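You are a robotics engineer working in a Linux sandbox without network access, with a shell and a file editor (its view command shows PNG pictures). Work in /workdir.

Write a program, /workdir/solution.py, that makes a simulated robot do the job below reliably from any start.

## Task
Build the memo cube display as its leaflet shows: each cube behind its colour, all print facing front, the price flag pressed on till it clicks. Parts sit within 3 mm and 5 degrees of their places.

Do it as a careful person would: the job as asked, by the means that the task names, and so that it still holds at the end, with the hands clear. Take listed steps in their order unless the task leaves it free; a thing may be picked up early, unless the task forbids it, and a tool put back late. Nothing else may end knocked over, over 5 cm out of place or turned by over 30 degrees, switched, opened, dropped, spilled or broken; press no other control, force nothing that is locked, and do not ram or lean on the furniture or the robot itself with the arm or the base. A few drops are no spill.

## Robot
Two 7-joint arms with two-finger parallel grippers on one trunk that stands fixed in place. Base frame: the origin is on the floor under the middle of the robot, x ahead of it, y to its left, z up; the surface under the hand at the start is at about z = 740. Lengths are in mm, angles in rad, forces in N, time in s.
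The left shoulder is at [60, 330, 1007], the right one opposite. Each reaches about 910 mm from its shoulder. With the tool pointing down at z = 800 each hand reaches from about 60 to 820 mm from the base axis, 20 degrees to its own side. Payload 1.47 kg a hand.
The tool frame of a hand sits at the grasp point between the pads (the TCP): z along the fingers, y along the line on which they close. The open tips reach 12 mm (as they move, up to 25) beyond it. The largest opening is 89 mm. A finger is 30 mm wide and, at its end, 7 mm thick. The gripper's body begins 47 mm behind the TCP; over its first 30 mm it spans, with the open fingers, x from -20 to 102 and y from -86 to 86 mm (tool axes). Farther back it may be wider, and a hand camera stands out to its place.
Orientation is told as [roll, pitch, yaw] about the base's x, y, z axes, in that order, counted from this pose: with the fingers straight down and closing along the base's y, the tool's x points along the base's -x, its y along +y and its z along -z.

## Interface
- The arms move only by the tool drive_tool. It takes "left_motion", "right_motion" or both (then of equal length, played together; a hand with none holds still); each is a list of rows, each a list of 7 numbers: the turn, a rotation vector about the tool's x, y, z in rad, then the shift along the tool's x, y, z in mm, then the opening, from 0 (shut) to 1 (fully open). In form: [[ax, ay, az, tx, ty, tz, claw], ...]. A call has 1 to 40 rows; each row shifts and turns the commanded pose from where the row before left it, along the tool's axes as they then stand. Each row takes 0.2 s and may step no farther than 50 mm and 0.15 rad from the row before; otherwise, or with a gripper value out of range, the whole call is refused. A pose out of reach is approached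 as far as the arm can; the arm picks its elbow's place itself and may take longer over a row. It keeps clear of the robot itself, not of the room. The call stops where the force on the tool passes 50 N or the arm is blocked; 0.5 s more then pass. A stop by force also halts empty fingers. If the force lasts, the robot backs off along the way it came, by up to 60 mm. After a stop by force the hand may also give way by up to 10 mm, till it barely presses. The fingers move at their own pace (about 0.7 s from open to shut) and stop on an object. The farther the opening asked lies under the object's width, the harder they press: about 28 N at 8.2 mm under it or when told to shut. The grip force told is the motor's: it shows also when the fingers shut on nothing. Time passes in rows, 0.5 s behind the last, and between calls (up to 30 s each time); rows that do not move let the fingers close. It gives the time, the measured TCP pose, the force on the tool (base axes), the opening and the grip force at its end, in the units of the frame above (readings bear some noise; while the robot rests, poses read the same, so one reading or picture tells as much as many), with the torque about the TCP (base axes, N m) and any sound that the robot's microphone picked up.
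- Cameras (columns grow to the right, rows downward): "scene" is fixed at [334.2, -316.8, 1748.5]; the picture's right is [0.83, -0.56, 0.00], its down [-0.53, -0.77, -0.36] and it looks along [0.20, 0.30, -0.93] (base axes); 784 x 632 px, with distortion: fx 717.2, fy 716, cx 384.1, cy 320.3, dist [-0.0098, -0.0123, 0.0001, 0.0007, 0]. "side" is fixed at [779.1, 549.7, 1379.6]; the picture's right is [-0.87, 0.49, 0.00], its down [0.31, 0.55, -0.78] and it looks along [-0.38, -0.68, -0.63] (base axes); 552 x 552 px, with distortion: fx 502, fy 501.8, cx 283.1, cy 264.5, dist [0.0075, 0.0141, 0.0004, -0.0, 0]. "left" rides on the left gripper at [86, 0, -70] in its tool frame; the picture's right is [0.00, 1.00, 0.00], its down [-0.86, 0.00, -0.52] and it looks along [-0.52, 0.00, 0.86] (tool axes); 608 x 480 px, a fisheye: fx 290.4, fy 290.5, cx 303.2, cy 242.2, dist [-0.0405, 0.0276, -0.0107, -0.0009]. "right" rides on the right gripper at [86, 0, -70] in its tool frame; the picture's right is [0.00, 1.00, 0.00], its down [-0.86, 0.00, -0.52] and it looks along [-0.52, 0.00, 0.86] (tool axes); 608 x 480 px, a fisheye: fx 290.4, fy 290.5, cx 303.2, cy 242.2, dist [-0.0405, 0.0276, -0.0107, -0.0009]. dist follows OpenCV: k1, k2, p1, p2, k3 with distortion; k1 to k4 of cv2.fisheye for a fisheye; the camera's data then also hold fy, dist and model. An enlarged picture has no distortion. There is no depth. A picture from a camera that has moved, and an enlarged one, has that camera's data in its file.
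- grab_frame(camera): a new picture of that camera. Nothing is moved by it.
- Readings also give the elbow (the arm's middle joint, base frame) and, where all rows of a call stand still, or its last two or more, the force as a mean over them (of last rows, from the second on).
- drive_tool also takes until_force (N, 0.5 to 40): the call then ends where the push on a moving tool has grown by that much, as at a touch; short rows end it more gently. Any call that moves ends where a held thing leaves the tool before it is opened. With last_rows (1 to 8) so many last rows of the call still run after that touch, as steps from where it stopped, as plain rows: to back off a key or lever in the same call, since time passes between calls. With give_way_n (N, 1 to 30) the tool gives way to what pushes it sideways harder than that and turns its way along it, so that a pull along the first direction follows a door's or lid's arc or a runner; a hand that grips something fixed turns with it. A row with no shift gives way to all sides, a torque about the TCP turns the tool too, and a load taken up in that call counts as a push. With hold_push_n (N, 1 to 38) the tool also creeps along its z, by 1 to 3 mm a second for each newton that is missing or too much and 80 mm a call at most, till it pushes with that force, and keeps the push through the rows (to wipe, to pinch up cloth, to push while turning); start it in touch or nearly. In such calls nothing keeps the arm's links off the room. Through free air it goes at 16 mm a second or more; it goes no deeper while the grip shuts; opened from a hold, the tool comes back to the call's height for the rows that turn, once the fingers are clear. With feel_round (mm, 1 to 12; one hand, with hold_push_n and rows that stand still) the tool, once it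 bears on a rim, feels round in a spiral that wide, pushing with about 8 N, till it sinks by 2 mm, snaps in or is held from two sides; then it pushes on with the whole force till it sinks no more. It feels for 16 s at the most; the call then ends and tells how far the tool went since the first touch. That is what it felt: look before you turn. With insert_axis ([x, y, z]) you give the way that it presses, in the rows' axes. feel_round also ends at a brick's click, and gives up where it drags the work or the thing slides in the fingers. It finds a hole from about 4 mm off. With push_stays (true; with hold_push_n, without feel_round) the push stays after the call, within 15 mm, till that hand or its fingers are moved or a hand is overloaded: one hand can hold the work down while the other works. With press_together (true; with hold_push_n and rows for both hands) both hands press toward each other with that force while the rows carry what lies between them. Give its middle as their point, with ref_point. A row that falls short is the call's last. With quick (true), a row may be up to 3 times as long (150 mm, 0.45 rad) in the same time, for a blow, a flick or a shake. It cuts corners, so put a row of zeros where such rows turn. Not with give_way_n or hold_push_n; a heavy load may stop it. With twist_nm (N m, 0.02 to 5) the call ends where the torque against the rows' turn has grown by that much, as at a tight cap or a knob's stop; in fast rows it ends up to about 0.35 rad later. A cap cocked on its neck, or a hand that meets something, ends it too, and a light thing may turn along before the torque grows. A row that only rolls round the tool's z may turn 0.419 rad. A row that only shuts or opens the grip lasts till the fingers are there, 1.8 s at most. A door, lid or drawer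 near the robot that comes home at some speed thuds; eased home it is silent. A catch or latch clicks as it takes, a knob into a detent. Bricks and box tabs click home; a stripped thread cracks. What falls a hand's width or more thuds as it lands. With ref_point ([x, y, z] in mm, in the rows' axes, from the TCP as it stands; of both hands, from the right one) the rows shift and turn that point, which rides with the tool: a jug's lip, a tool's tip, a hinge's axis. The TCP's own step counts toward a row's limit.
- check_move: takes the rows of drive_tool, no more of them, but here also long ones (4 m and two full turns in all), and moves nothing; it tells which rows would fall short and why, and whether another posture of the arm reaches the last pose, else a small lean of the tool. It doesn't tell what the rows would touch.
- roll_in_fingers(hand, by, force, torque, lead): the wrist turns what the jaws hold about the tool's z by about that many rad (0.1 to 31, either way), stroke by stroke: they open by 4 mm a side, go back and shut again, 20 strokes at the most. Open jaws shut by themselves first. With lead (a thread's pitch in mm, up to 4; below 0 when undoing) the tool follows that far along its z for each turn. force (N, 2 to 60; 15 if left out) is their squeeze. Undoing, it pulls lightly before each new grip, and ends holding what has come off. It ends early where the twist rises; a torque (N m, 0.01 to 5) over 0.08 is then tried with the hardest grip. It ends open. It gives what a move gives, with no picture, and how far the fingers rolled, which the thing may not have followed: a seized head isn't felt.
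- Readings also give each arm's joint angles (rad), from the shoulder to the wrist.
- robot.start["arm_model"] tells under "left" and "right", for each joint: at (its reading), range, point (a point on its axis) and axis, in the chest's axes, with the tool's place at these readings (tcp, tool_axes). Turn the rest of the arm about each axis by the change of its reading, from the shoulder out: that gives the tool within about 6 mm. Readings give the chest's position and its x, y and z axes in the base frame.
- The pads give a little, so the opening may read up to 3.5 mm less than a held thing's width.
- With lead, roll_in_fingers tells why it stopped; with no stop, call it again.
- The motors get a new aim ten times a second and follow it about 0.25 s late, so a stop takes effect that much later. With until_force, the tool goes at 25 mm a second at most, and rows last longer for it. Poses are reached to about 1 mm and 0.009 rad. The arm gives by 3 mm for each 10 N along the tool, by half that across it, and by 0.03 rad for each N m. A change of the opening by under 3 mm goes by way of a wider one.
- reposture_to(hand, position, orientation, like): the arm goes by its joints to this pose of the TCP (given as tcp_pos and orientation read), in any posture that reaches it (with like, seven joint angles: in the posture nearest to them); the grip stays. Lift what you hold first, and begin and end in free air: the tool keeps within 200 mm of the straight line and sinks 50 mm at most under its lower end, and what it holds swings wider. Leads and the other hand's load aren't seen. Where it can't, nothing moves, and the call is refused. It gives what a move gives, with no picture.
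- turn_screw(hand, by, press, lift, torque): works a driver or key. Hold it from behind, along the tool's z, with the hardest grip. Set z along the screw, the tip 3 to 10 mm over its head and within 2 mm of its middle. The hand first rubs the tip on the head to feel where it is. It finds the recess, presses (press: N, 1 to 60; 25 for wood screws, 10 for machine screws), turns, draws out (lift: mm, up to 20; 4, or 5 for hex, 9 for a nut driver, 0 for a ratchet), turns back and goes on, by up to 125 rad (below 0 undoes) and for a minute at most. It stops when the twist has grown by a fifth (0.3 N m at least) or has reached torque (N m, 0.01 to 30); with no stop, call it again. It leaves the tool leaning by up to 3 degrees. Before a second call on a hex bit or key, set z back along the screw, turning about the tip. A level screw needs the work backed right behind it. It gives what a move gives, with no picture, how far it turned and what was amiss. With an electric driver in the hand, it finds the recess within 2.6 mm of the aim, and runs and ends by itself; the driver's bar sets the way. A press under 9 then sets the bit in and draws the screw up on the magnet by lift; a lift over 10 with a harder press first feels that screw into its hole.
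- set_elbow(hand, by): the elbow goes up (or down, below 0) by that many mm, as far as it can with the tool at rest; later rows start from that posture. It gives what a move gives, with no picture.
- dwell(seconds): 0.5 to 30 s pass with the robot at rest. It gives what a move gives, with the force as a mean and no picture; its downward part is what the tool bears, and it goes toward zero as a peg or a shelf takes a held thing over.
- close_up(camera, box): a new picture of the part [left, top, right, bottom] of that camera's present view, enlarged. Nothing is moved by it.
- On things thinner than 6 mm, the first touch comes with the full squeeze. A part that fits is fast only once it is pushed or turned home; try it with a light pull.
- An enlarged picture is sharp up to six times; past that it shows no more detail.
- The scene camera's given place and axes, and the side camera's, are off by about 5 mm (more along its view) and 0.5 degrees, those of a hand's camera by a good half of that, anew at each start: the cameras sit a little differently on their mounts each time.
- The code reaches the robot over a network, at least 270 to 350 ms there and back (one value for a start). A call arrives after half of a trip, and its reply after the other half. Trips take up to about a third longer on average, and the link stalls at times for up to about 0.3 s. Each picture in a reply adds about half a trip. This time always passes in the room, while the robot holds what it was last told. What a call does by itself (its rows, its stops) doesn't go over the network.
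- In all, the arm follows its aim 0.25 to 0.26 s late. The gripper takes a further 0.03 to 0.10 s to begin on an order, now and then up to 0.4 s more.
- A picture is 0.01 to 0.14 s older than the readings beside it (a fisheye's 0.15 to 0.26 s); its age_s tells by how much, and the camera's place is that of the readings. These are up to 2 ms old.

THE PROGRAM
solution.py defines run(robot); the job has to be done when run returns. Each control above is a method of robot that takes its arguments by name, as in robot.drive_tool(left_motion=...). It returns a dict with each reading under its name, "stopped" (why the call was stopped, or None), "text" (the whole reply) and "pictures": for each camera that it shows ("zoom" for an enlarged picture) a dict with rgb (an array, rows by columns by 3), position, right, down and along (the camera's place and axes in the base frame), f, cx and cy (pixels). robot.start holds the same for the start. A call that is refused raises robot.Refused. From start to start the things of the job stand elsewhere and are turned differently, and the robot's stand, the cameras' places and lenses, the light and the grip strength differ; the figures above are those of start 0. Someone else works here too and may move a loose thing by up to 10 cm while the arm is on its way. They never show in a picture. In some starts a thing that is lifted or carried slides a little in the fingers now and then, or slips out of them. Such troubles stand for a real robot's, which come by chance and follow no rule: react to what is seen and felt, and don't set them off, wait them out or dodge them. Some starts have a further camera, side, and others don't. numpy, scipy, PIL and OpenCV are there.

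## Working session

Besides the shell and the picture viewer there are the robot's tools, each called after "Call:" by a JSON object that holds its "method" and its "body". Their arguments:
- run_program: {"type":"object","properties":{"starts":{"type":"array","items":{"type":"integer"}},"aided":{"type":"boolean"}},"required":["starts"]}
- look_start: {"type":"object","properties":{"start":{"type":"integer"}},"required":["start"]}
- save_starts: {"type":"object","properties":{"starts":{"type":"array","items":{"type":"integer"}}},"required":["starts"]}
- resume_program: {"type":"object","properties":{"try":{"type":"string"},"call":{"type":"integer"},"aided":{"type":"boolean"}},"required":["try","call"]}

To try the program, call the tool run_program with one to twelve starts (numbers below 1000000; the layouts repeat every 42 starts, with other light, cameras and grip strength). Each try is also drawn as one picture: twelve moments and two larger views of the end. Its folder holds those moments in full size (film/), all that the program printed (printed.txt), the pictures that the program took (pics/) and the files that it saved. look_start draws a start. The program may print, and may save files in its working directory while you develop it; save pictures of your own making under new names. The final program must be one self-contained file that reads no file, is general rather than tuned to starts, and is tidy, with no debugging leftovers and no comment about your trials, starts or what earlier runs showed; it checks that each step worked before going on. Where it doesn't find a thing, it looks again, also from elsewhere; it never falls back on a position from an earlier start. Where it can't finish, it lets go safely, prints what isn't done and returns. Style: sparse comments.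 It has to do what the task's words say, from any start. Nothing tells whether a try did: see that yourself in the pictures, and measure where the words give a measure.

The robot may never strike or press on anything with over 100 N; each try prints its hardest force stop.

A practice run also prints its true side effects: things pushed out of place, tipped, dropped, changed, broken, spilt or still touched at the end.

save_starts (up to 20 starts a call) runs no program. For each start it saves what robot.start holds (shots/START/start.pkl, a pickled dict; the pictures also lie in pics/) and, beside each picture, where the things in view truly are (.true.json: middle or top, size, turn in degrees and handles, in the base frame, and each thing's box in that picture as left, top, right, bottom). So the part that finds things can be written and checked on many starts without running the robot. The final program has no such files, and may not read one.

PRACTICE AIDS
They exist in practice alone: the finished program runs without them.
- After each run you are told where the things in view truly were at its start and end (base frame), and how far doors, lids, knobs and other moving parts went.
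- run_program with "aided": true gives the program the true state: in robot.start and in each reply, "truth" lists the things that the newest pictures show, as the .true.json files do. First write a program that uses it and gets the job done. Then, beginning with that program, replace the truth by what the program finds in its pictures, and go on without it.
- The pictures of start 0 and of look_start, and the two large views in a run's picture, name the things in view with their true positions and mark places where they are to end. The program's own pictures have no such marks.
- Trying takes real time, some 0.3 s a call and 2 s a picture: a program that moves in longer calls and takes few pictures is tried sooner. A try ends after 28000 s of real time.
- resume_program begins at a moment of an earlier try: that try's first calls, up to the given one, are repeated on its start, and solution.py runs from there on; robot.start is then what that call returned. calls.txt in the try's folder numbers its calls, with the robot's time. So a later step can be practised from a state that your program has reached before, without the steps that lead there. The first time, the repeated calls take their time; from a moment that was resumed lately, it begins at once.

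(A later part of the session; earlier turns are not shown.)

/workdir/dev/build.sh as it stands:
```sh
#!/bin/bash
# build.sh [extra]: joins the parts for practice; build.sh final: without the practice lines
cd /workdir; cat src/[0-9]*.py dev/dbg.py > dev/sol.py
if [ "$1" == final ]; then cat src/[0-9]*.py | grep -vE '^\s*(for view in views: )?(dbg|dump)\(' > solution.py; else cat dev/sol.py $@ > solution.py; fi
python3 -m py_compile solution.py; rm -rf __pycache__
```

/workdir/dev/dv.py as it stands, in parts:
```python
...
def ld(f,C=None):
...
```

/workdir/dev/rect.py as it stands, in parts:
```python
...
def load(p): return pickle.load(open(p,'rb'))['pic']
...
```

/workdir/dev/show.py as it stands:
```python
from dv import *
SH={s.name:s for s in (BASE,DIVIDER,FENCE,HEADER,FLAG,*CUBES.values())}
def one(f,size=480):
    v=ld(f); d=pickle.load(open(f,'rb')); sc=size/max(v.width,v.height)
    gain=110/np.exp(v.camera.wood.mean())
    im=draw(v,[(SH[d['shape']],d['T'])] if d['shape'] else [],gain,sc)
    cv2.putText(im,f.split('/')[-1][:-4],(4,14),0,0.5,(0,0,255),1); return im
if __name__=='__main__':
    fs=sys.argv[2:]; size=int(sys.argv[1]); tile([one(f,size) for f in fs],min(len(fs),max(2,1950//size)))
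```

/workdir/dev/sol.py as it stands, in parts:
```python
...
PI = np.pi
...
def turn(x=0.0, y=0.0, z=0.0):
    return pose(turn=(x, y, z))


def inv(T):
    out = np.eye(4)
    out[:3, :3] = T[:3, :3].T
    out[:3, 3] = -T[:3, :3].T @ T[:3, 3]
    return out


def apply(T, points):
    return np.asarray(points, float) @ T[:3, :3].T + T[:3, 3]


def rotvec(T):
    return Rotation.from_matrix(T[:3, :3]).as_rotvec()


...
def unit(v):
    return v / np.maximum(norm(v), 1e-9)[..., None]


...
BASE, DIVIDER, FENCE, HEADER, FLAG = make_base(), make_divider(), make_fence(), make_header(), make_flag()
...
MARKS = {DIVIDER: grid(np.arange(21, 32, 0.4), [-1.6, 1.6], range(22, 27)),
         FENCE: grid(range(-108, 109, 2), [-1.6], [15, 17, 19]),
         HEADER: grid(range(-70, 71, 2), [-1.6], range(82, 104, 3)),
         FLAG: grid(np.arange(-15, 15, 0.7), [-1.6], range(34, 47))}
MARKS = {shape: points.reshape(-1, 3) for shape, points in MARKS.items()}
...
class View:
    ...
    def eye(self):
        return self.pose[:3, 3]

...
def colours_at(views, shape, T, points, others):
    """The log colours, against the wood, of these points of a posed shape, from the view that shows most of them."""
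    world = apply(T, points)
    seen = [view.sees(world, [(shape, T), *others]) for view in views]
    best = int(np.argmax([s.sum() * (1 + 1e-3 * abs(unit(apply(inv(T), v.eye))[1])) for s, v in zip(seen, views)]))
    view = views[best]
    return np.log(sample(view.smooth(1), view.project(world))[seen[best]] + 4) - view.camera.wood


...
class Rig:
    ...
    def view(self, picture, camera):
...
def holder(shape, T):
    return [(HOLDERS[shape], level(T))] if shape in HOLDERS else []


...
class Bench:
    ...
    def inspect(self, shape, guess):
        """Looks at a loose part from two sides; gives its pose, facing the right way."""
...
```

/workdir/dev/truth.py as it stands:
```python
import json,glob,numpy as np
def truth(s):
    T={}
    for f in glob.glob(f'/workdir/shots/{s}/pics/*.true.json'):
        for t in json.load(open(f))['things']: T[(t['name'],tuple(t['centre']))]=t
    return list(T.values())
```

```bash
cd /workdir/dev && cat > t4.py <<'E'
from dv import *
s=sys.argv[1]
for f in sorted(glob.glob(f'../runs/{s}/v*.pkl')):
    d=pickle.load(open(f,'rb'))
    if d['camera']=='right' and any(k in f for k in ('cal','held','check','inspect')):
        tool=[T for n,w,T,g in d['blockers'] if n=='fingers'][0]
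        D=inv(tool)@d['stated']
        print(f.split('/')[-1][:-4].ljust(20),D[:3,3].round(2),'world',(d['stated'][:3,3]-apply(tool,(86,0,-70))).round(2),tool[:3,3].round())
E
python3 t4.py 015_start5 | head -24; grep -n "close_up" ../runs/015_start5/calls.txt | head -3
```

```text
v016_001_calright    [ 85.83  -1.73 -69.76] world [-0.29 -1.71 -0.23] [ 318. -157.  930.]
v016_002_calright    [ 84.72  -0.59 -70.32] world [-0.18 -1.43 -0.16] [ 315. -209.  953.]
v016_003_calright    [ 84.58  -0.54 -70.7 ] world [-0.05 -1.67  0.14] [ 468. -156.  952.]
v016_004_calright    [ 84.88   1.26 -70.04] world [-0.1  -1.68 -0.09] [ 428. -157.  944.]
v016_005_calright    [ 87.03   2.01 -70.13] world [-0.14 -2.25  0.15] [ 446. -213.  940.]
v048_022_inspect     [ 86.53  -1.73 -69.87] world [-0.51 -1.74 -0.14] [ 669. -210.  945.]
v048_023_inspect     [ 86.14  -2.34 -69.97] world [-0.11 -2.34 -0.04] [618.  57. 944.]
v053_024_check       [ 86.01  -2.14 -69.58] world [ 0.02 -2.14 -0.43] [667. -63. 872.]
v057_025_check       [ 86.73  -2.09 -69.16] world [-0.69 -2.1  -0.87] [666. -61. 785.]
v063_028_held        [ 86.56  -1.62 -70.03] world [-0.08 -1.71  0.03] [ 376. -128.  839.]
v085_034_inspect     [ 86.22   2.1  -70.62] world [ 0.26 -2.09  0.63] [637.  32. 945.]
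v085_035_inspect     [ 86.22   1.73 -69.63] world [ 0.25 -1.73 -0.37] [ 668. -251.  947.]
v090_036_check       [ 86.26  -1.58 -70.39] world [-0.22 -1.6   0.3 ] [ 667. -104.  868.]
v095_037_check       [ 85.66  -1.73 -69.85] world [ 0.38 -1.71 -0.22] [ 667. -105.  786.]
v101_040_held        [ 86.54  -1.83 -69.8 ] world [ 0.01 -1.91 -0.2 ] [ 395. -178.  842.]
v122_046_inspect     [ 85.92   1.85 -70.42] world [-0.04 -1.85  0.43] [652.   1. 946.]
v122_047_inspect     [ 86.38   2.54 -69.94] world [ 0.42 -2.54 -0.06] [ 670. -291.  948.]
v127_048_check       [ 86.02   1.39 -70.05] world [ 0.04 -1.39 -0.06] [ 661. -149.  873.]
v131_049_check       [ 85.8    1.8  -70.42] world [-0.28 -1.83  0.21] [ 662. -148.  788.]
v137_052_held        [ 85.95   2.03 -70.53] world [ 0.39 -2.    0.49] [ 403. -235.  841.]
v159_058_inspect     [ 85.64   2.14 -69.9 ] world [-0.14 -2.16 -0.1 ] [ 614. -221.  946.]
v159_059_inspect     [ 86.21   1.71 -69.92] world [ 0.38 -1.68 -0.07] [ 630. -390.  946.]
v164_060_check       [ 86.12   2.   -69.94] world [ 0.33 -1.97 -0.01] [ 540. -376.  867.]
v168_061_check       [ 85.87   1.69 -70.06] world [ 0.02 -1.7  -0.02] [ 541. -378.  780.]
5:5 14.8 s close_up
8:8 19.8 s close_up
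10:10 23.6 s close_up
```

```bash
cd /workdir/dev && cat > t4.py <<'E'
from dv import *
for s in sys.argv[1:]:
  for side in ('right','left'):
    A=[];b=[];Ar=[];br=[]
    a=np.arctan2(0.52,0.86); N=np.eye(4); N[:3,:3]=np.column_stack([(0,1,0),(-np.cos(a),0,-np.sin(a)),(-np.sin(a),0,np.cos(a))]); N[:3,3]=(86,0,-70)
    for f in sorted(glob.glob(f'../runs/015_start{s}/v*.pkl')):
        d=pickle.load(open(f,'rb'))
        if d['camera']==side and any(k in f for k in ('cal','check','inspect','survey')):
            tool=[T for n,w,T,g in d['blockers'] if n=='fingers'][0]
            C=tool@N
            A.append(np.hstack([np.eye(3),tool[:3,:3]])); b.append(d['stated'][:3,3]-C[:3,3])
            br.append(rotvec(d['stated']@inv(C))*1000)
    A=np.vstack(A); b=np.concatenate(b); br=np.concatenate(br)
    x=np.linalg.lstsq(A,b,rcond=None)[0]; r=np.linalg.lstsq(A,br,rcond=None)[0]
    print(s,side[0],len(b)//3,'pos w',x[:3].round(1),'t',x[3:].round(1),'sd',(b-A@x).std().round(2),'| rot w',r[:3].round(1),'t',r[3:].round(1),'sd',(br-A@r).std().round(1))
E
python3 t4.py 0 5 7 9 22 36; cd ..; shopt -s nullglob; python3 dev/show.py 640 runs/015_start7/v389*held.pkl runs/015_start7/v423*held.pkl | tail -1
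```

```text
0 r 39 pos w [-1.1 -1.3 -0.1] t [ 0.3 -0.   0.1] sd 0.25 | rot w [ 0.3 -2.6  0.4] t [-0.3  0.2  0.9] sd 0.7
0 l 25 pos w [ 0.5 -0.1 -0.3] t [ 0.3 -0.   0.2] sd 0.21 | rot w [-0.  -2.4 -2.5] t [-0.1  0.2 -1.9] sd 0.9
5 r 42 pos w [-0.1 -1.9 -0.1] t [ 0.3 -0.  -0.1] sd 0.27 | rot w [-0.4 -1.3 -1.3] t [-0.1  0.5 -1.2] sd 0.7
5 l 16 pos w [ 0.5  0.3 -0. ] t [ 0.3 -0.1  0.6] sd 0.26 | rot w [-0.9 -0.8 -1.2] t [-0.   0.2 -0.8] sd 0.8
7 r 24 pos w [-1.2  1.   0.1] t [ 0.4 -0.1  0.1] sd 0.25 | rot w [ 0.3 -1.3  2.6] t [-0.5  0.1  2.1] sd 0.7
7 l 34 pos w [-0.1 -0.4  0.3] t [0.2 0.  0.6] sd 0.26 | rot w [ 0.3 -1.5 -1.2] t [-0.   0.4 -2.1] sd 0.8
9 r 32 pos w [ 1.4 -0.   0.2] t [ 0.2 -0.1  0.2] sd 0.33 | rot w [ 0.2 -0.4  1.4] t [0.2 0.7 0.4] sd 0.9
9 l 21 pos w [-0.2  0.4 -0.5] t [ 0.2 -0.1 -0.1] sd 0.24 | rot w [-0.3 -0.9  1.5] t [-0.6  0.3  0.3] sd 0.9
22 r 19 pos w [-0.7 -1.1  0. ] t [ 0.4 -0.1  0. ] sd 0.28 | rot w [ 0.1 -0.2 -1.3] t [-0.2  0.4 -0.4] sd 0.9
22 l 23 pos w [ 0.3  0.  -0.4] t [0.2 0.  0.1] sd 0.3 | rot w [-0.1  0.4 -1.2] t [-0.1  0.1 -0.1] sd 0.8
36 r 13 pos w [-0.3  1.8 -0.9] t [ 0.4 -0.2 -0.7] sd 0.18 | rot w [ 0.  -0.7 -0.9] t [-0.1  0.  -1.8] sd 0.5
36 l 37 pos w [-0.4 -0.2 -0.2] t [ 0.2 -0.1  0.3] sd 0.24 | rot w [ 0.4 -1.3 -0.7] t [-0.2  0.5 -1.2] sd 0.8
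```

View /workdir/out/a.png

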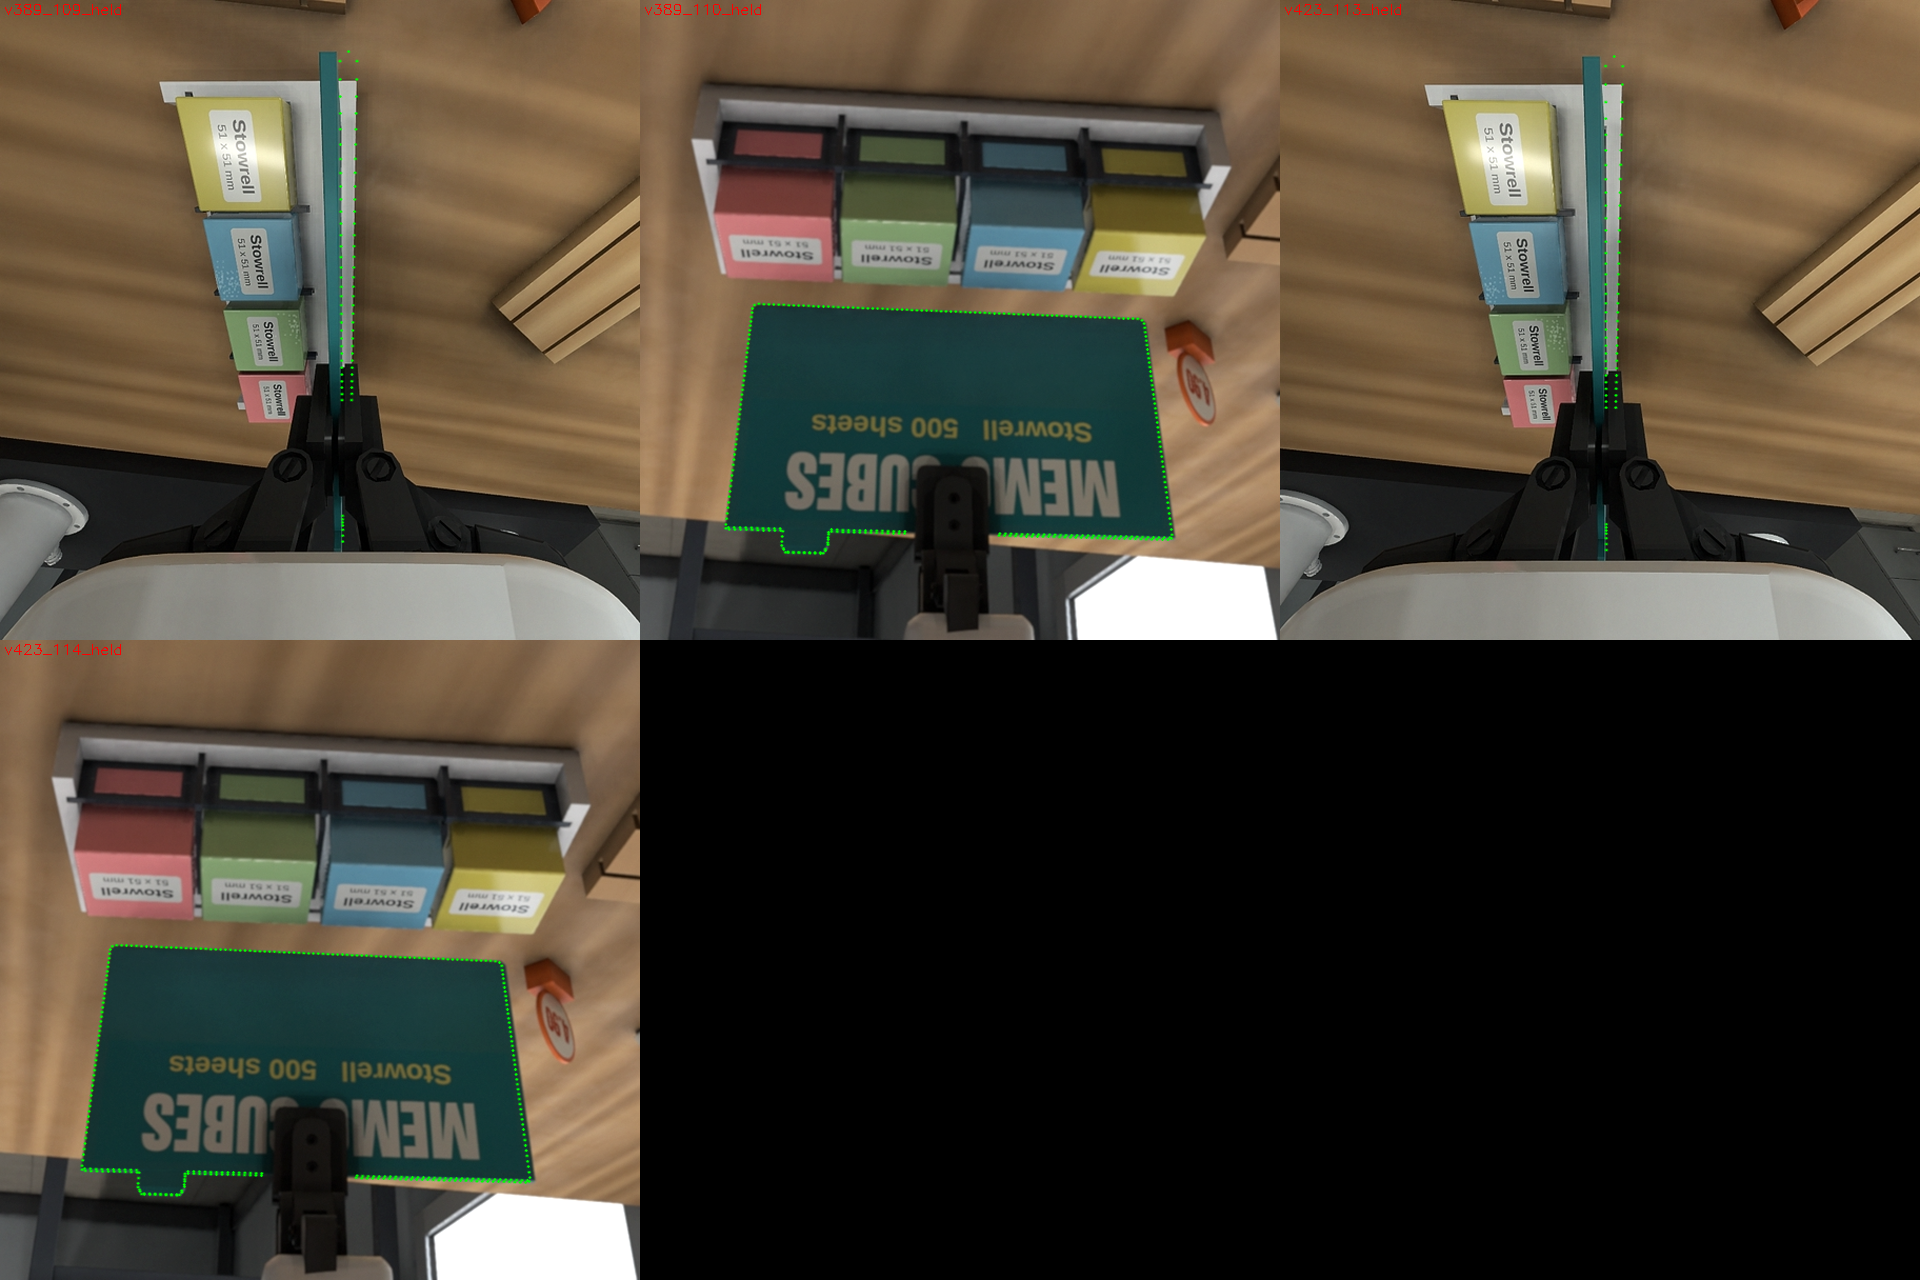

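```bash
cd /workdir && for s in 1 5 9; do echo "--- $s"; dev/lg 015_start$s 150 | sed -n '/==== header/,$p' | grep -E "base|hand|peck|TROU" | sed -E 's/ (True|False) \[.*/ \1/' | head -11; done; python3 - <<'E'
import json,glob
d=json.load(open(sorted(glob.glob('/workdir/shots/0/pics/*scene*.true.json'))[0]))
print(type(d), (d.keys() if isinstance(d,dict) else ''))
for t in (d if isinstance(d,list) else d.get('things',[]))[:7]: print({k:v for k,v in t.items() if k not in('box',)}) if t['name'] in('header board','display base') else 0
E
```

```text
--- 1
[354] base right 0.67 0.61 [-0.15  0.23 -0.2 ] [ 0.01 -0.   -0.07]
[355] base left 0.96 0.96 [-0.13 -0.14 -0.04] [ 0.06 -0.02  0.01]
[356] in hand 0.79 [ 2.58 -1.73 -0.27] [-0.15 -0.08 -0.18] err [2.2, -0.1, -0.7] 0 tilt 0
[360]   peck (0, 0) [[-1.2, 0.8, 27.0], [-1.2, 1.0, 32.5]] True
[362]   peck (0.8, 0) [[-1.7, 1.6, 26.7], [-1.6, 1.7, 32.0]] True
[364]   peck (-0.8, 0) [[-1.9, -0.6, 21.5], [-1.8, -0.0, 28.2]] False
[366]   peck (0, 0) [[-0.3, -0.4, 19.9], [-0.3, 0.1, 20.6]] False
[368]   peck (0, 0) [[-0.5, -0.7, 2.6], [-0.5, -0.1, 2.7]] True
[370]   peck (0.8, 0) [[-0.8, -0.6, 2.4], [-0.8, -0.0, 2.9]] True
[372]   peck (-0.8, 0) [[-0.8, -0.7, 2.4], [-0.8, -0.1, 2.9]] True
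[374]   peck (0, 0.8) [[-0.8, -0.7, 2.5], [-0.8, -0.1, 3.0]] True
--- 5
[348] base right 0.72 0.72 [ 0.44 -0.63 -0.05] [-0.01 -0.03 -0.02]
[349] base left 0.87 0.87 [0.04 0.01 0.1 ] [ 0.07 -0.02  0.13]
[350] in hand 0.73 [ 2.6  -1.28  0.05] [-0.1  -0.15 -0.1 ] err [-0.6, -2.3, -0.4] 0 tilt 0
[356]   peck (0, 0) [[1.3, -0.1, 22.7], [1.2, -0.1, 28.4]] False
[358]   peck (0, 0) [[-0.1, -0.7, 20.8], [-0.1, -0.3, 21.3]] False
[360]   peck (0, 0) [[-0.1, -0.0, 3.4], [-0.1, 0.0, 3.1]] True
[362]   peck (0.8, 0) [[-0.2, 0.6, 3.5], [-0.2, 0.3, 3.2]] True
[364]   peck (-0.8, 0) [[-0.2, -0.2, 3.5], [-0.2, -0.2, 3.2]] True
[366]   peck (0, 0.8) [[0.9, 0.4, 3.5], [0.9, 0.3, 3.2]] True
[368]   peck (0, -0.8) [[-0.2, -0.1, 3.6], [-0.2, -0.1, 3.3]] True
[370]   peck (1.6, 0) [[0.4, 0.8, 3.6], [0.4, 0.5, 3.3]] True
--- 9
[346] base right 0.65 0.54 [-0.13 -0.5  -0.32] [-0.   -0.03 -0.03]
[347] base left 0.89 0.81 [ 0.06 -0.89 -0.05] [ 0.04 -0.03 -0.03]
[348] in hand 0.72 [1.22 1.36 0.94] [ 0.24 -0.12  0.02] err [1.3, -0.1, 0.4] 1 tilt 0
[353]   peck (0, 0) [[3.0, 0.2, 24.1], [2.9, 0.7, 30.3]] False
[355]   peck (0, 0) [[0.5, 0.3, 22.2], [0.5, 0.5, 22.5]] False
[357]   peck (0, 0) [[0.4, 0.0, 4.8], [0.4, 0.2, 4.5]] True
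[359]   peck (0.8, 0) [[0.5, 0.2, 4.6], [0.5, 0.4, 4.5]] True
[361]   peck (-0.8, 0) [[0.0, -0.2, 4.5], [0.0, -0.0, 4.4]] True
[363]   peck (0, 0.8) [[0.6, 0.0, 4.6], [0.6, 0.2, 4.5]] True
[365]   peck (0, -0.8) [[-0.2, 0.2, 4.6], [-0.2, 0.4, 4.5]] True
[367]   peck (1.6, 0) [[0.7, 0.3, 4.7], [0.7, 0.5, 4.6]] True
<class 'dict'> dict_keys(['time_s', 'things'])
{'name': 'display base', 'centre': [488.0, -96.0, 757.0], 'size': [237.0, 105.0, 35.0], 'yaw': 104.0, 'tilt': 0, 'foot_top_z': [740.0, 775.0]}
{'name': 'header board', 'centre': [565.0, -435.0, 808.0], 'size': [200.0, 3.0, 125.0], 'yaw': 159.0, 'tilt': 2, 'foot_top_z': [746.0, 871.0]}
```

```bash
cd /workdir && f(){ sed -E 's/ (True|False) \[.*/ \1/; s/(options \[\([^]]*\], \([^)]*\)).*/\1/'; }; for s in 34 22; do echo "--- $s"; dev/lg 015_start$s 150 | sed -n '/==== fence/,/TROUBLE/p' | f | head -26; done
```

```text
--- 34
[155] ==== fence 279
[162] facing fence [0.16 0.38]
[162] inspect fence 0.9 err [0.0, 1.3, 0.4] 0 tilt 0
[162] patches (0, 1, 2, 3) [[0.25, 1.08, 0.68, 0.88], [0.71, 0.13, 0.3, 0.68], [0.2, 0.63, 0.22, 0.68], [0.75, 1.0, 0.81, 0.25]]
[163] options [((7.1), 'r', [109.0, 0.0, 36.0], (-0.0)
[163] post 1.3 [ 514.  316. 1027.] -1.57 26
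[167] check 0.81 [-0.46 -0.32  0.  ] [ 0.01  0.   -0.11]
[173] check 0.8 [-0.01  0.21 -0.  ] [0.05 0.   0.14]
[174] grip 3.3 24.7 [-0.2  0.3  0.1] [ 1.1  -0.75 -1.29] [-0.15 -0.12  0.1 ]
[177] base right 0.94 0.92 [0.16 0.12 0.05] [-0.02  0.03 -0.02]
[178] base left 0.87 0.85 [-0.66 -0.23  0.44] [-0.01  0.12  0.24]
[179] in hand 0.94 [ 1.14 -1.43 -4.66] [ 0.77 -2.17 -0.11] err [0.3, 1.3, -0.1] -0 tilt 2
[184]   peck (0, 0) [[0.0, 1.1, 22.7], [-0.2, 0.7, 32.1]] False
[186]   peck (0, 0) [[0.2, 0.4, 18.2], [0.2, 0.2, 18.6]] False
[190] press 18.2 [ 0.6 -0.4  1.3]
[192] base right 0.93 0.97 [ 0.17 -0.08  0.48] [-0.05  0.01  0.01]
[193] base left 0.84 0.88 [-0.74 -0.37  0.17] [0.05 0.08 0.14]
[193] placed 0.55 [ 0.01 -0.11 -5.24] [-1.66 -0.09 -0.12] err [0.1, 1.4, -23.1] -1 tilt 0
[193] ==== yellow cube 340
[200] facing yellow cube [0.13 0.14 0.11 0.56]
[200] inspect yellow cube 0.8 err [-0.3, 1.3, -0.2] 0 tilt 0
[201] options [((6.6), 'l', [3.0, -0.0, 52.0], (3.1)
[203] check 0.97 [-0.19 -0.57 -0.29] [-0.93  0.4  -0.05]
[209] check 0.96 [-0.04  0.16  0.52] [-0.14 -0.4   0.31]
[210] grip 51.0 27.7 [ 0.2 -0.7  0.5] [-0.17 -1.49 -1.85] [ 0.   -0.    0.38]
[213] base left 0.87 0.94 [ 0.2   0.48 -0.27] [-0.06  0.02  0.1 ]
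--- 22
[160] ==== fence 303
[167] facing fence [0.2 0.4]
[167] inspect fence 0.87 err [-0.7, -0.9, 0.4] 0 tilt 0
[167] patches (0, 1, 2, 3) [[0.13, 0.97, 0.56, 0.8], [0.76, 0.08, 0.34, 0.71], [0.28, 0.56, 0.15, 0.68], [0.73, 0.92, 0.75, 0.16]]
[168] options [((10.1), 'l', [109.0, 0.0, 36.0], (-0.0)
[169] travel short right [ 300. -520. 1080.] ((6.70701192746845), (0.007139673924625002)) -2.62 [ 0.04 -0.68 -0.5   2.23 -0.29  1.52 -2.29] None
[171] post 1.5 [ 632. -145.  973.] 2.36 35
[174] check 0.77 [ 0.19  0.42 -0.02] [-0.02 -0.01 -0.19]
[180] check 0.99 [-0.71  0.1   0.01] [0.   0.   0.06]
[181] grip 3.0 25.3 [0.7 0.5 0.3] [1.13 0.76 0.72] [0.11 0.01 0.12]
[184] base left 0.98 0.97 [0.22 0.38 0.05] [-0.03 -0.07 -0.16]
[185] base right 0.86 0.82 [-0.14 -0.79 -0.21] [-0.02  0.01  0.12]
[186] in hand 0.74 [ 0.14  0.87 -0.51] [ 0.55 -0.14 -0.21] err [-1.5, -0.9, 0.4] -0 tilt 0
[192]   peck (0, 0) [[0.8, 0.0, 19.8], [0.5, -0.3, 30.8]] False
[194]   peck (0, 0) [[0.4, 0.6, 17.7], [0.4, -0.1, 18.0]] False
[199] press 16.8 [-2.8 -0.5  1.8]
[201] base left 0.98 0.98 [-0.3  -0.35 -0.07] [-0.   -0.   -0.04]
[202] base right 0.88 0.83 [ 0.18 -0.62  0.1 ] [0.09 0.03 0.25]
[202] placed 0.53 [-0.08 -0.04 -4.96] [ 1.01 -0.66  0.1 ] err [-0.8, -1.1, -23.2] -0 tilt 1
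[202] ==== yellow cube 380
[210] facing yellow cube [0.12 0.11 0.52 0.12]
[210] inspect yellow cube 0.76 err [-0.5, -0.4, -0.3] -1 tilt 0
[211] options [((0.6), 'l', [0.0, 0.0, 51.0], (3.1)
[213] check 0.99 [ 0.5  -0.15  0.21] [ 0.   -0.07  0.01]
[216] check 0.89 [-0.02  0.01 -0.13] [-0.04 -0.14  0.18]
[217] grip 50.8 28.5 [-0.2 -0.4  0.6] [-0.06 -0.32 -0.26] [-0.29 -0.17 -0.17]
```

```bash
cd /workdir && for s in 0 1 2 5 7 9 38 31 34 22 36 25; do echo "$s $(grep -E 'facing divider|inspect divider' runs/015_start$s/log.txt | sed -E 's/.*facing divider//; s/.*inspect divider ([0-9.]+) err .*\] (-?[0-9]+) tilt.*/\1,\2/' | tr '\n' ' ')"; done; shopt -s nullglob; python3 dev/show.py 480 $(ls runs/015_start34/*inspect.pkl | head -4) $(ls runs/015_start22/*inspect.pkl | head -4)
```

```text
0  [0.03 0.29] 0.97,0  [0.02 0.32] 0.91,-0  [0.02 0.49] 0.91,-0 
1  [0.04 0.39] 0.89,-0  [0.05 0.35] 0.91,-0  [0.04 0.34] 0.88,-0 
2  [0.04 0.39] 0.91,-0  [0.03 0.42] 0.9,-0  [0.04 0.34] 0.89,-0 
5  [0.03 0.44] 0.92,-0  [0.04 0.37] 0.93,0  [0.03 0.46] 0.9,0 
7  [0.02 0.38] 0.93,0  [0.03 0.23] 0.92,1  [0.03 0.27] 0.9,-0 
9  [0.07 0.41] 0.8,-0  [0.03 0.33] 0.95,-0  [0.03 0.31] 0.93,-0 
38  [0.04 0.34] 0.89,0  [0.04 0.36] 0.9,0  [0.03 0.38] 0.86,-0 
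31  [0.06 0.37] 0.85,-0 
34  [0.15 0.31] 0.65,-180  [0.19 0.29] 0.71,180  [0.15 0.19] 0.63,-180 
22  [0.28 0.09] 0.83,0  [0.19 0.27] 0.63,180  [0.35 0.02] 0.87,0 
36  [0.37 0.03] 0.87,-1  [0.36 0.04] 0.8,-0  [0.3  0.31] 0.77,180 
25  [0.34 0.03] 0.85,0  [0.25 0.35] 0.76,-180  [0.26 0.31] 0.65,-180 
```

View /workdir/out/a.png

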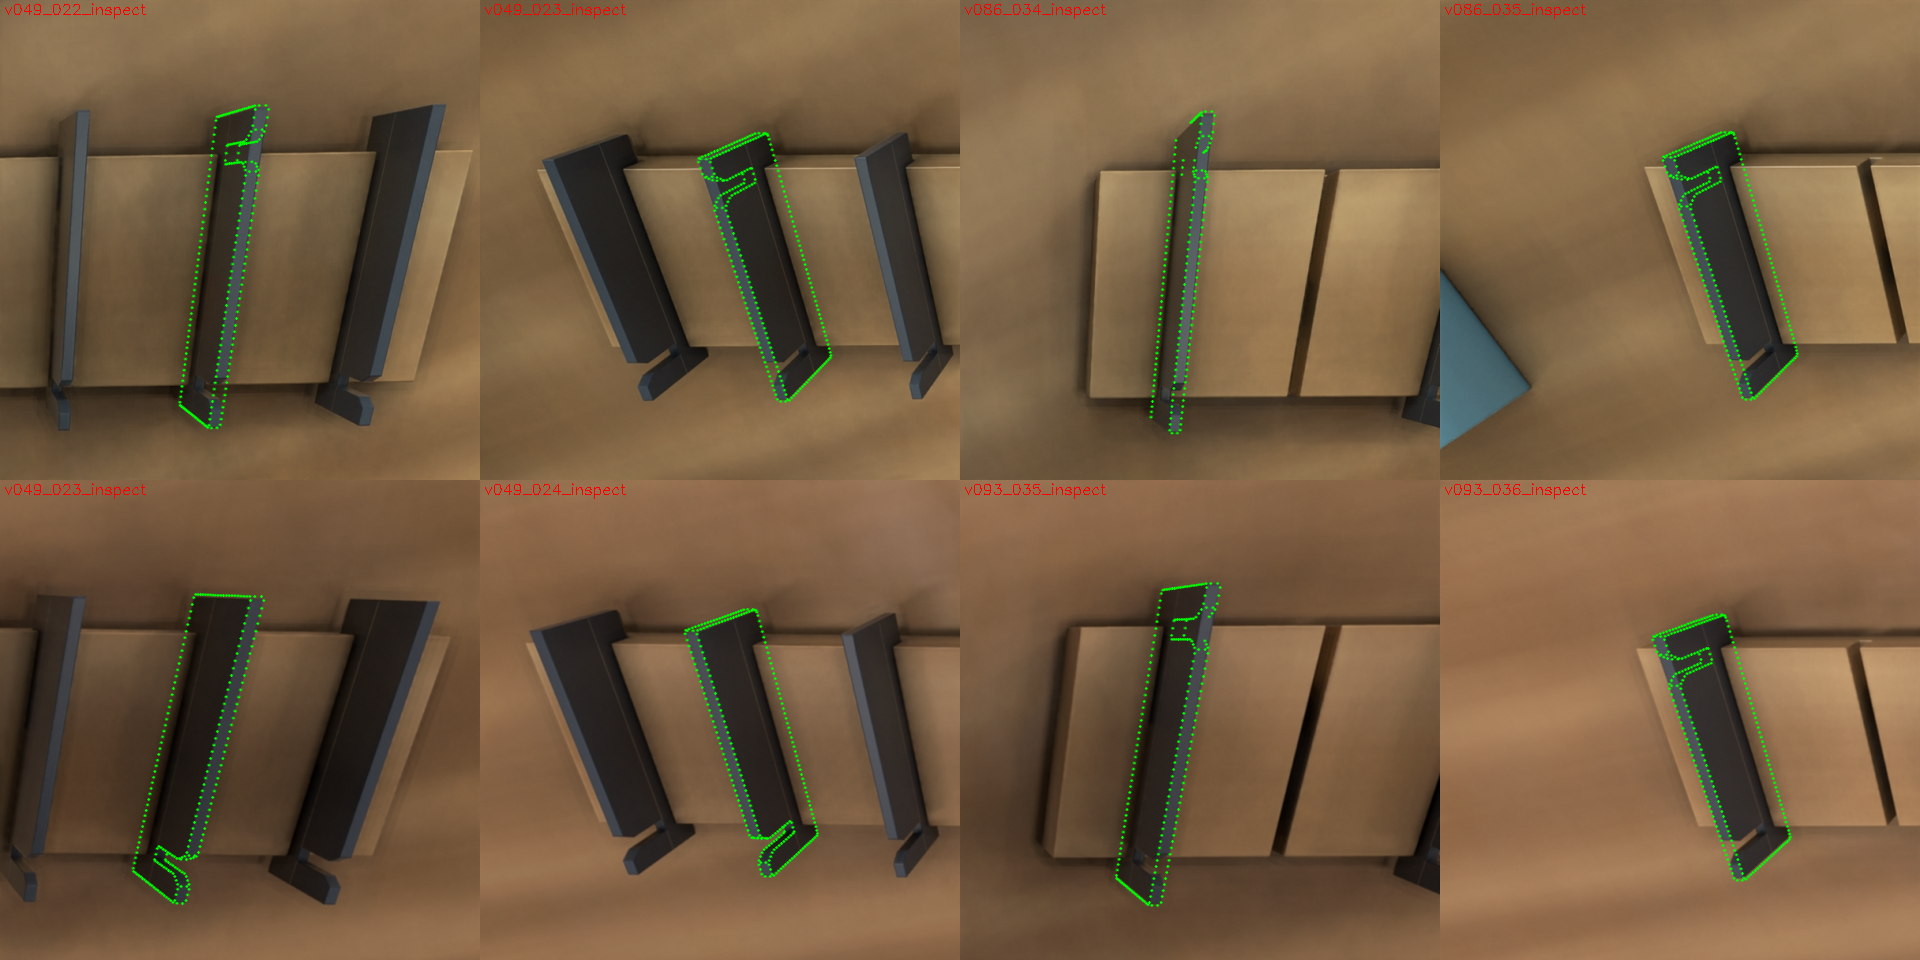

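```bash
cd /workdir && python3 - <<'E'
p='src/30_find.py'; s=open(p).read()
s=s.replace("best = int(np.argmax([s.sum() * (1 + 1e-3 * abs(unit(apply(inv(T), v.eye))[1])) for s, v in zip(seen, views)]))",
"best = np.argmax([some.sum() * abs(unit(apply(inv(T), view.eye))[1]) ** 2 for some, view in zip(seen, views)])")
open(p,'w').write(s)
E
dev/build.sh; cd dev; cat > t5.py <<'E'
from dv import *
import sol
SH={s.name:s for s in (DIVIDER,FENCE,HEADER,FLAG)}
for run in sorted(glob.glob('../runs/015_start*')):
    fs=sorted(glob.glob(run+'/*inspect.pkl')); out=[]
    for a,b in zip(fs[::2],fs[1::2]):
        d=pickle.load(open(a,'rb'))
        if d['shape'] not in SH: continue
        sh=SH[d['shape']]; V=[ld(a),ld(b)]; T=d['T']; o=holder(sh,T)
        seen=[colours_at(V,sh,U,MARKS[sh],o) for U in (T,T@turn(z=PI))]
        sc=[m.std(0).max() if len(m)>len(MARKS[sh])/5 else -1 for m in seen]
        ob=max(abs(unit(apply(inv(T),v.eye))[1]) for v in V)
        out.append(f"{sh.name[0]} {sc[0]:.2f}/{sc[1]:.2f} ({ob:.2f})")
    print(run[13:],' | '.join(out))
E
python3 t5.py
```

```text
tart0 d 0.29/0.03 (0.48) | d 0.33/0.02 (0.47) | d 0.50/0.02 (0.54) | f 0.37/0.16 (0.43) | h 0.52/0.04 (0.47) | h 0.52/0.04 (0.48)
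tart1 d 0.40/0.04 (0.48) | d 0.60/0.05 (0.47) | d 0.42/0.04 (0.47) | f 0.41/0.21 (0.46) | h 0.58/0.03 (0.42)
tart2 d 0.39/0.04 (0.48) | d 0.43/0.03 (0.48) | d 0.40/0.04 (0.48) | f 0.42/0.23 (0.49) | f 0.41/0.21 (0.49)
tart22 d 0.42/0.04 (0.46) | d 0.03/0.37 (0.47) | d 0.39/0.03 (0.49) | f 0.41/0.19 (0.47)
tart25 d 0.29/0.04 (0.46) | d 0.03/0.42 (0.48) | d 0.03/0.29 (0.49)
tart31 d 0.33/0.04 (0.48)
tart34 d 0.03/0.31 (0.45) | d 0.04/0.35 (0.46) | d 0.03/0.30 (0.46) | f 0.37/0.17 (0.46)
tart36 d 0.47/0.03 (0.46) | d 0.36/0.04 (0.46) | d 0.03/0.35 (0.47) | f 0.38/0.02 (0.50)
tart38 d 0.35/0.04 (0.48) | d 0.36/0.04 (0.48) | d 0.37/0.03 (0.49) | f 0.41/0.16 (0.48) | h 0.45/0.03 (0.46)
tart5 d 0.44/0.03 (0.47) | d 0.37/0.04 (0.48) | d 0.46/0.03 (0.52) | f 0.42/0.17 (0.48) | h 0.50/0.02 (0.46)
tart7 d 0.38/0.02 (0.46) | d 0.23/0.04 (0.48) | d 0.28/0.03 (0.51) | f 0.44/0.19 (0.43) | h 0.64/0.03 (0.44)
tart9 d 0.23/0.03 (0.47) | d 0.33/0.03 (0.46) | d 0.31/0.03 (0.46) | f 0.44/0.15 (0.46) | h 0.48/0.02 (0.45)
```

```bash
cd /workdir && f(){ sed -E 's/ (True|False) \[.*/ \1/; s/(options \[\([^]]*\], \([^)]*\)).*/\1/; s/\(([0-9]+\.[0-9]{2})[0-9]+\)/\1/g'; }; echo "--- 31"; sed -n '/====/,$p' runs/015_start31/log.txt | grep -v survey | cut -c1-200 | f | head -24;  echo "--- 2"; dev/lg 015_start2 260 | grep -E -B2 -A1 "LOST|TROUBLE" | f; echo "--- 25"; dev/lg 015_start25 260 | grep -E -B3 -A1 "LOST" | f
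```

```text
--- 31
[41] ==== divider 65
[42]   elbow 183 [-0.53 -0.6  -0.11  2.25 -0.06  1.49 -2.56]
[43]   at r [582. 102. 945.] 0.39 [ 0.37  0.95  0.75  0.84 -0.59  1.52  0.59]
[46]   at r [ 705. -158.  945.] 0.05 [-0.12  0.88  0.75  0.98 -0.55  1.46  0.18]
[48] facing divider [0.06 0.37]
[48] inspect divider 0.85 err [-0.6, -0.9, 1.2] -0 tilt 0
[48]   neighbour blue cube 0.92 err [-0.7, -1.1, -0.3] -180 tilt 0
[48]   neighbour divider 0.59 err [-1.0, -0.8, 0.2] -180 tilt 0
[48]   neighbour divider 0.54 err [-1.4, -0.5, 0.5] -180 tilt 0
[49] options [((0.0), 'r', [0.0, 0.0, 39.0], (-0.0)
[49] post 1.8 [611.   3. 971.] -2.88 31
[50]   elbow -166 [-0.37 -0.58 -0.21  2.23 -0.11  1.49 -2.48]
[51]   at l [611.   3. 971.] 0.82 [ 0.09  0.74  0.75  1.14 -0.48  1.44  1.03]
[52] travel short right [659. -16. 871.] (96.80, 0.01) 0.27 [ 0.01  0.9   0.78  0.96 -0.57  1.47  0.31] None
[53] travel short right [659. -16. 871.] (96.07, 0.02) 0.27 [ 0.01  0.9   0.78  0.96 -0.56  1.47  0.31] None
[54] travel short right [659. -16. 871.] (95.99, 0.02) 0.26 [ 0.01  0.9   0.78  0.96 -0.56  1.47  0.31] None
[55] travel short right [659. -16. 871.] (95.99, 0.02) 0.26 [ 0.01  0.9   0.78  0.96 -0.56  1.47  0.31] None
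[55] TROUBLE the right hand did not get to [659. -16. 871.]
[57] ==== divider 105
[58] travel short left [ 300.  520. 1080.] (608.65, 2.19) -2.54 [ 0.07  0.72  0.76  1.18 -0.47  1.41  1.02] None
[59] travel short left [ 300.  520. 1080.] (608.65, 2.19) -2.53 [ 0.07  0.72  0.76  1.18 -0.47  1.41  1.02] None
[60] travel short left [ 300.  520. 1080.] (608.65, 2.19) -2.53 [ 0.07  0.72  0.76  1.18 -0.47  1.41  1.02] None
[61] travel short left [ 300.  520. 1080.] (608.65, 2.19) -2.53 [ 0.07  0.72  0.76  1.18 -0.47  1.41  1.02] None
[61] TROUBLE the left hand did not get to [ 300.  520. 1080.]
--- 2
[171] travel short right [ 637. -329.  870.] (6.71, 0.00) -0.29 [-2.58 -0.56  2.47  1.68  0.4   1.04 -0.47] None
[174] check 0.8 [-0.24  0.12 -0.  ] [-0.02 -0.   -0.04]
[179] TROUBLE the hand met something on its way to the fence
[181] ==== fence 327
--
[267] check 0.95 [ 0.02 -0.05  0.33] [-0.01  0.16 -0.01]
[268] grip 50.8 28.1 [-0.3  0.6  0. ] [-0.74  0.3   0.59] [-0.22  0.11  0.02]
[270] LOST yellow cube [401.   7. 945.] 38.0 heard: thud | stops so far: 1, the hardest at 52 N | stopped in row 11 (left hand): the held thing left the tool; the commanded pose is now the measured one
[270] TROUBLE the yellow cube slipped out of the fingers
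[272] ==== yellow cube 487
--
[330] check 0.95 [ 0.01 -0.39  0.15] [-0.05 -0.16 -0.04]
[331] grip 50.9 27.5 [-0.2 -0.6  0.6] [-0.01 -0.05 -0.37] [0.22 0.06 0.35]
[333] LOST blue cube [460. -48. 945.] 38.0 stops so far: 1, the hardest at 52 N | stopped in row 10 (left hand): the held thing left the tool; the commanded pose is now the measured one
[333] TROUBLE the blue cube slipped out of the fingers
[335] ==== blue cube 587
--
[374]   peck (0, 0) [[0.8, 0.5, -0.5], [0.8, 1.2, -0.5]] True
[377] base left 0.07 0.02 [ 0.53 -1.16  0.01] [-0.    0.01  0.49]
[377] TROUBLE the base is not where it was
[379] ==== blue cube 653
--
[395] travel short left [350.  60. 985.] (8.42, 0.00) -2.44 [-1.84  0.28  2.66  2.26 -0.14  1.14 -2.25] None
[398] travel short left [590. 290. 985.] (8.17, 0.00) -3.05 [-1.04  0.8   1.55  1.68 -0.8   1.48 -2.55] None
[419] TROUBLE the blue cube was not found
--- 25
[54] check 0.98 [-0.94 -0.1  -0.06] [ 0.06 -0.06 -0.13]
[59] check 0.99 [-0.2  -0.04  0.01] [-0.29 -0.1   0.05]
[60] grip 2.8 25.8 [-0.2  0.3  0.5] [-1.2   0.47 -0.74] [ 0.06 -0.09  0.17]
[62] LOST divider [512. -10. 946.] 0.0 heard: thud | stopped in row 31 (left hand): the held thing left the tool; the commanded pose is now the measured one
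[62] TROUBLE the divider slipped out of the fingers
```

```bash
cd /workdir && f(){ sed -E 's/ (True|False) \[.*/ \1/; s/(options \[\([^]]*\], \([^)]*\)).*/\1/; s/\(([0-9]+\.[0-9]{2})[0-9]+\)/\1/g'; }; echo "--- 2"; sed -n '/^\[15[0-9]\] ==== fence/,/TROUBLE/p' runs/015_start2/log.txt | grep -v -E "survey|patches|facing" | cut -c1-170 | f;  grep -n -i -E "stop|force" runs/015_start2/calls.txt | head -3; echo "--- 38"; dev/lg 015_start38 150 | sed -n '/in hand/,/TROUBLE/p' | f | head -16; echo "--- 36/34"; grep -h LOST runs/015_start3[46]/log.txt | cut -c1-150; shopt -s nullglob; python3 dev/show.py 480 runs/015_start2/v17[0-9]*check.pkl runs/015_start2/v37[0-9]*.pkl runs/015_start2/v27[0-9]*inspect.pkl runs/015_start2/v36[0-9]*base.pkl
```

```text
--- 2
--- 38
[65] in hand 0.7 [ 3.51 -1.13  0.09] [ 0.05  0.18 -0.59] err [2.7, -1.7, 0.6] -0 tilt 0
[70]   peck (0, 0) [[2.4, 1.2, 27.3], [2.4, 1.2, 27.1]] True
[72]   peck (0.8, 0) [[4.0, 1.2, 27.5], [4.0, 1.2, 27.3]] True
[74]   peck (-0.8, 0) [[2.5, 0.2, 23.2], [2.5, 0.2, 23.0]] False
[76]   peck (0, 0) [[2.7, 0.4, 6.9], [2.7, 0.4, 6.7]] False
[78]   peck (0, 0) [[-0.7, -0.5, 3.9], [-0.7, -0.7, 5.0]] True
[80]   peck (0.8, 0) [[-4.3, -1.3, 2.8], [-4.3, -1.6, 3.3]] True
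[82]   peck (-0.8, 0) [[-4.6, -1.6, 3.0], [-4.6, -1.7, 3.4]] True
[84]   peck (0, 0.8) [[-5.0, -1.6, 3.1], [-5.0, -0.8, 3.5]] True
[86]   peck (0, -0.8) [[-5.2, -1.7, 2.8], [-5.2, -2.2, 3.2]] True
[88]   peck (1.6, 0) [[-5.4, -1.6, 3.0], [-5.4, -1.6, 3.6]] True
[90]   peck (-1.6, 0) [[-3.2, -1.7, 2.8], [-3.2, -1.6, 3.2]] True
[92]   peck (0.8, 1) [[-6.0, -1.7, 2.9], [-6.1, -1.1, 3.3]] True
[94]   peck (-0.8, -1) [[-0.4, -1.2, 3.5], [-0.4, -2.1, 3.3]] True
[96]   peck (-0.8, 1) [[1.3, -0.1, 3.4], [1.3, 0.8, 3.2]] True
[98]   peck (0.8, -1) [[-0.4, -1.1, 3.2], [-0.4, -2.1, 3.2]] True
--- 36/34
[281] LOST yellow cube [ 303.  509. 1081.] 38.3 heard: thud
[241] LOST yellow cube [636. 304. 948.] 38.4 stopped in row 7 (left hand): the held thing left the tool; the commanded pose is now the measured one
[301] LOST blue cube [565. 181. 948.] 38.3 stopped in row 7 (left hand): the held thing left the tool; the commanded pose is now the measured one
[534] LOST blue cube [659. 185. 816.] 38.5 
```

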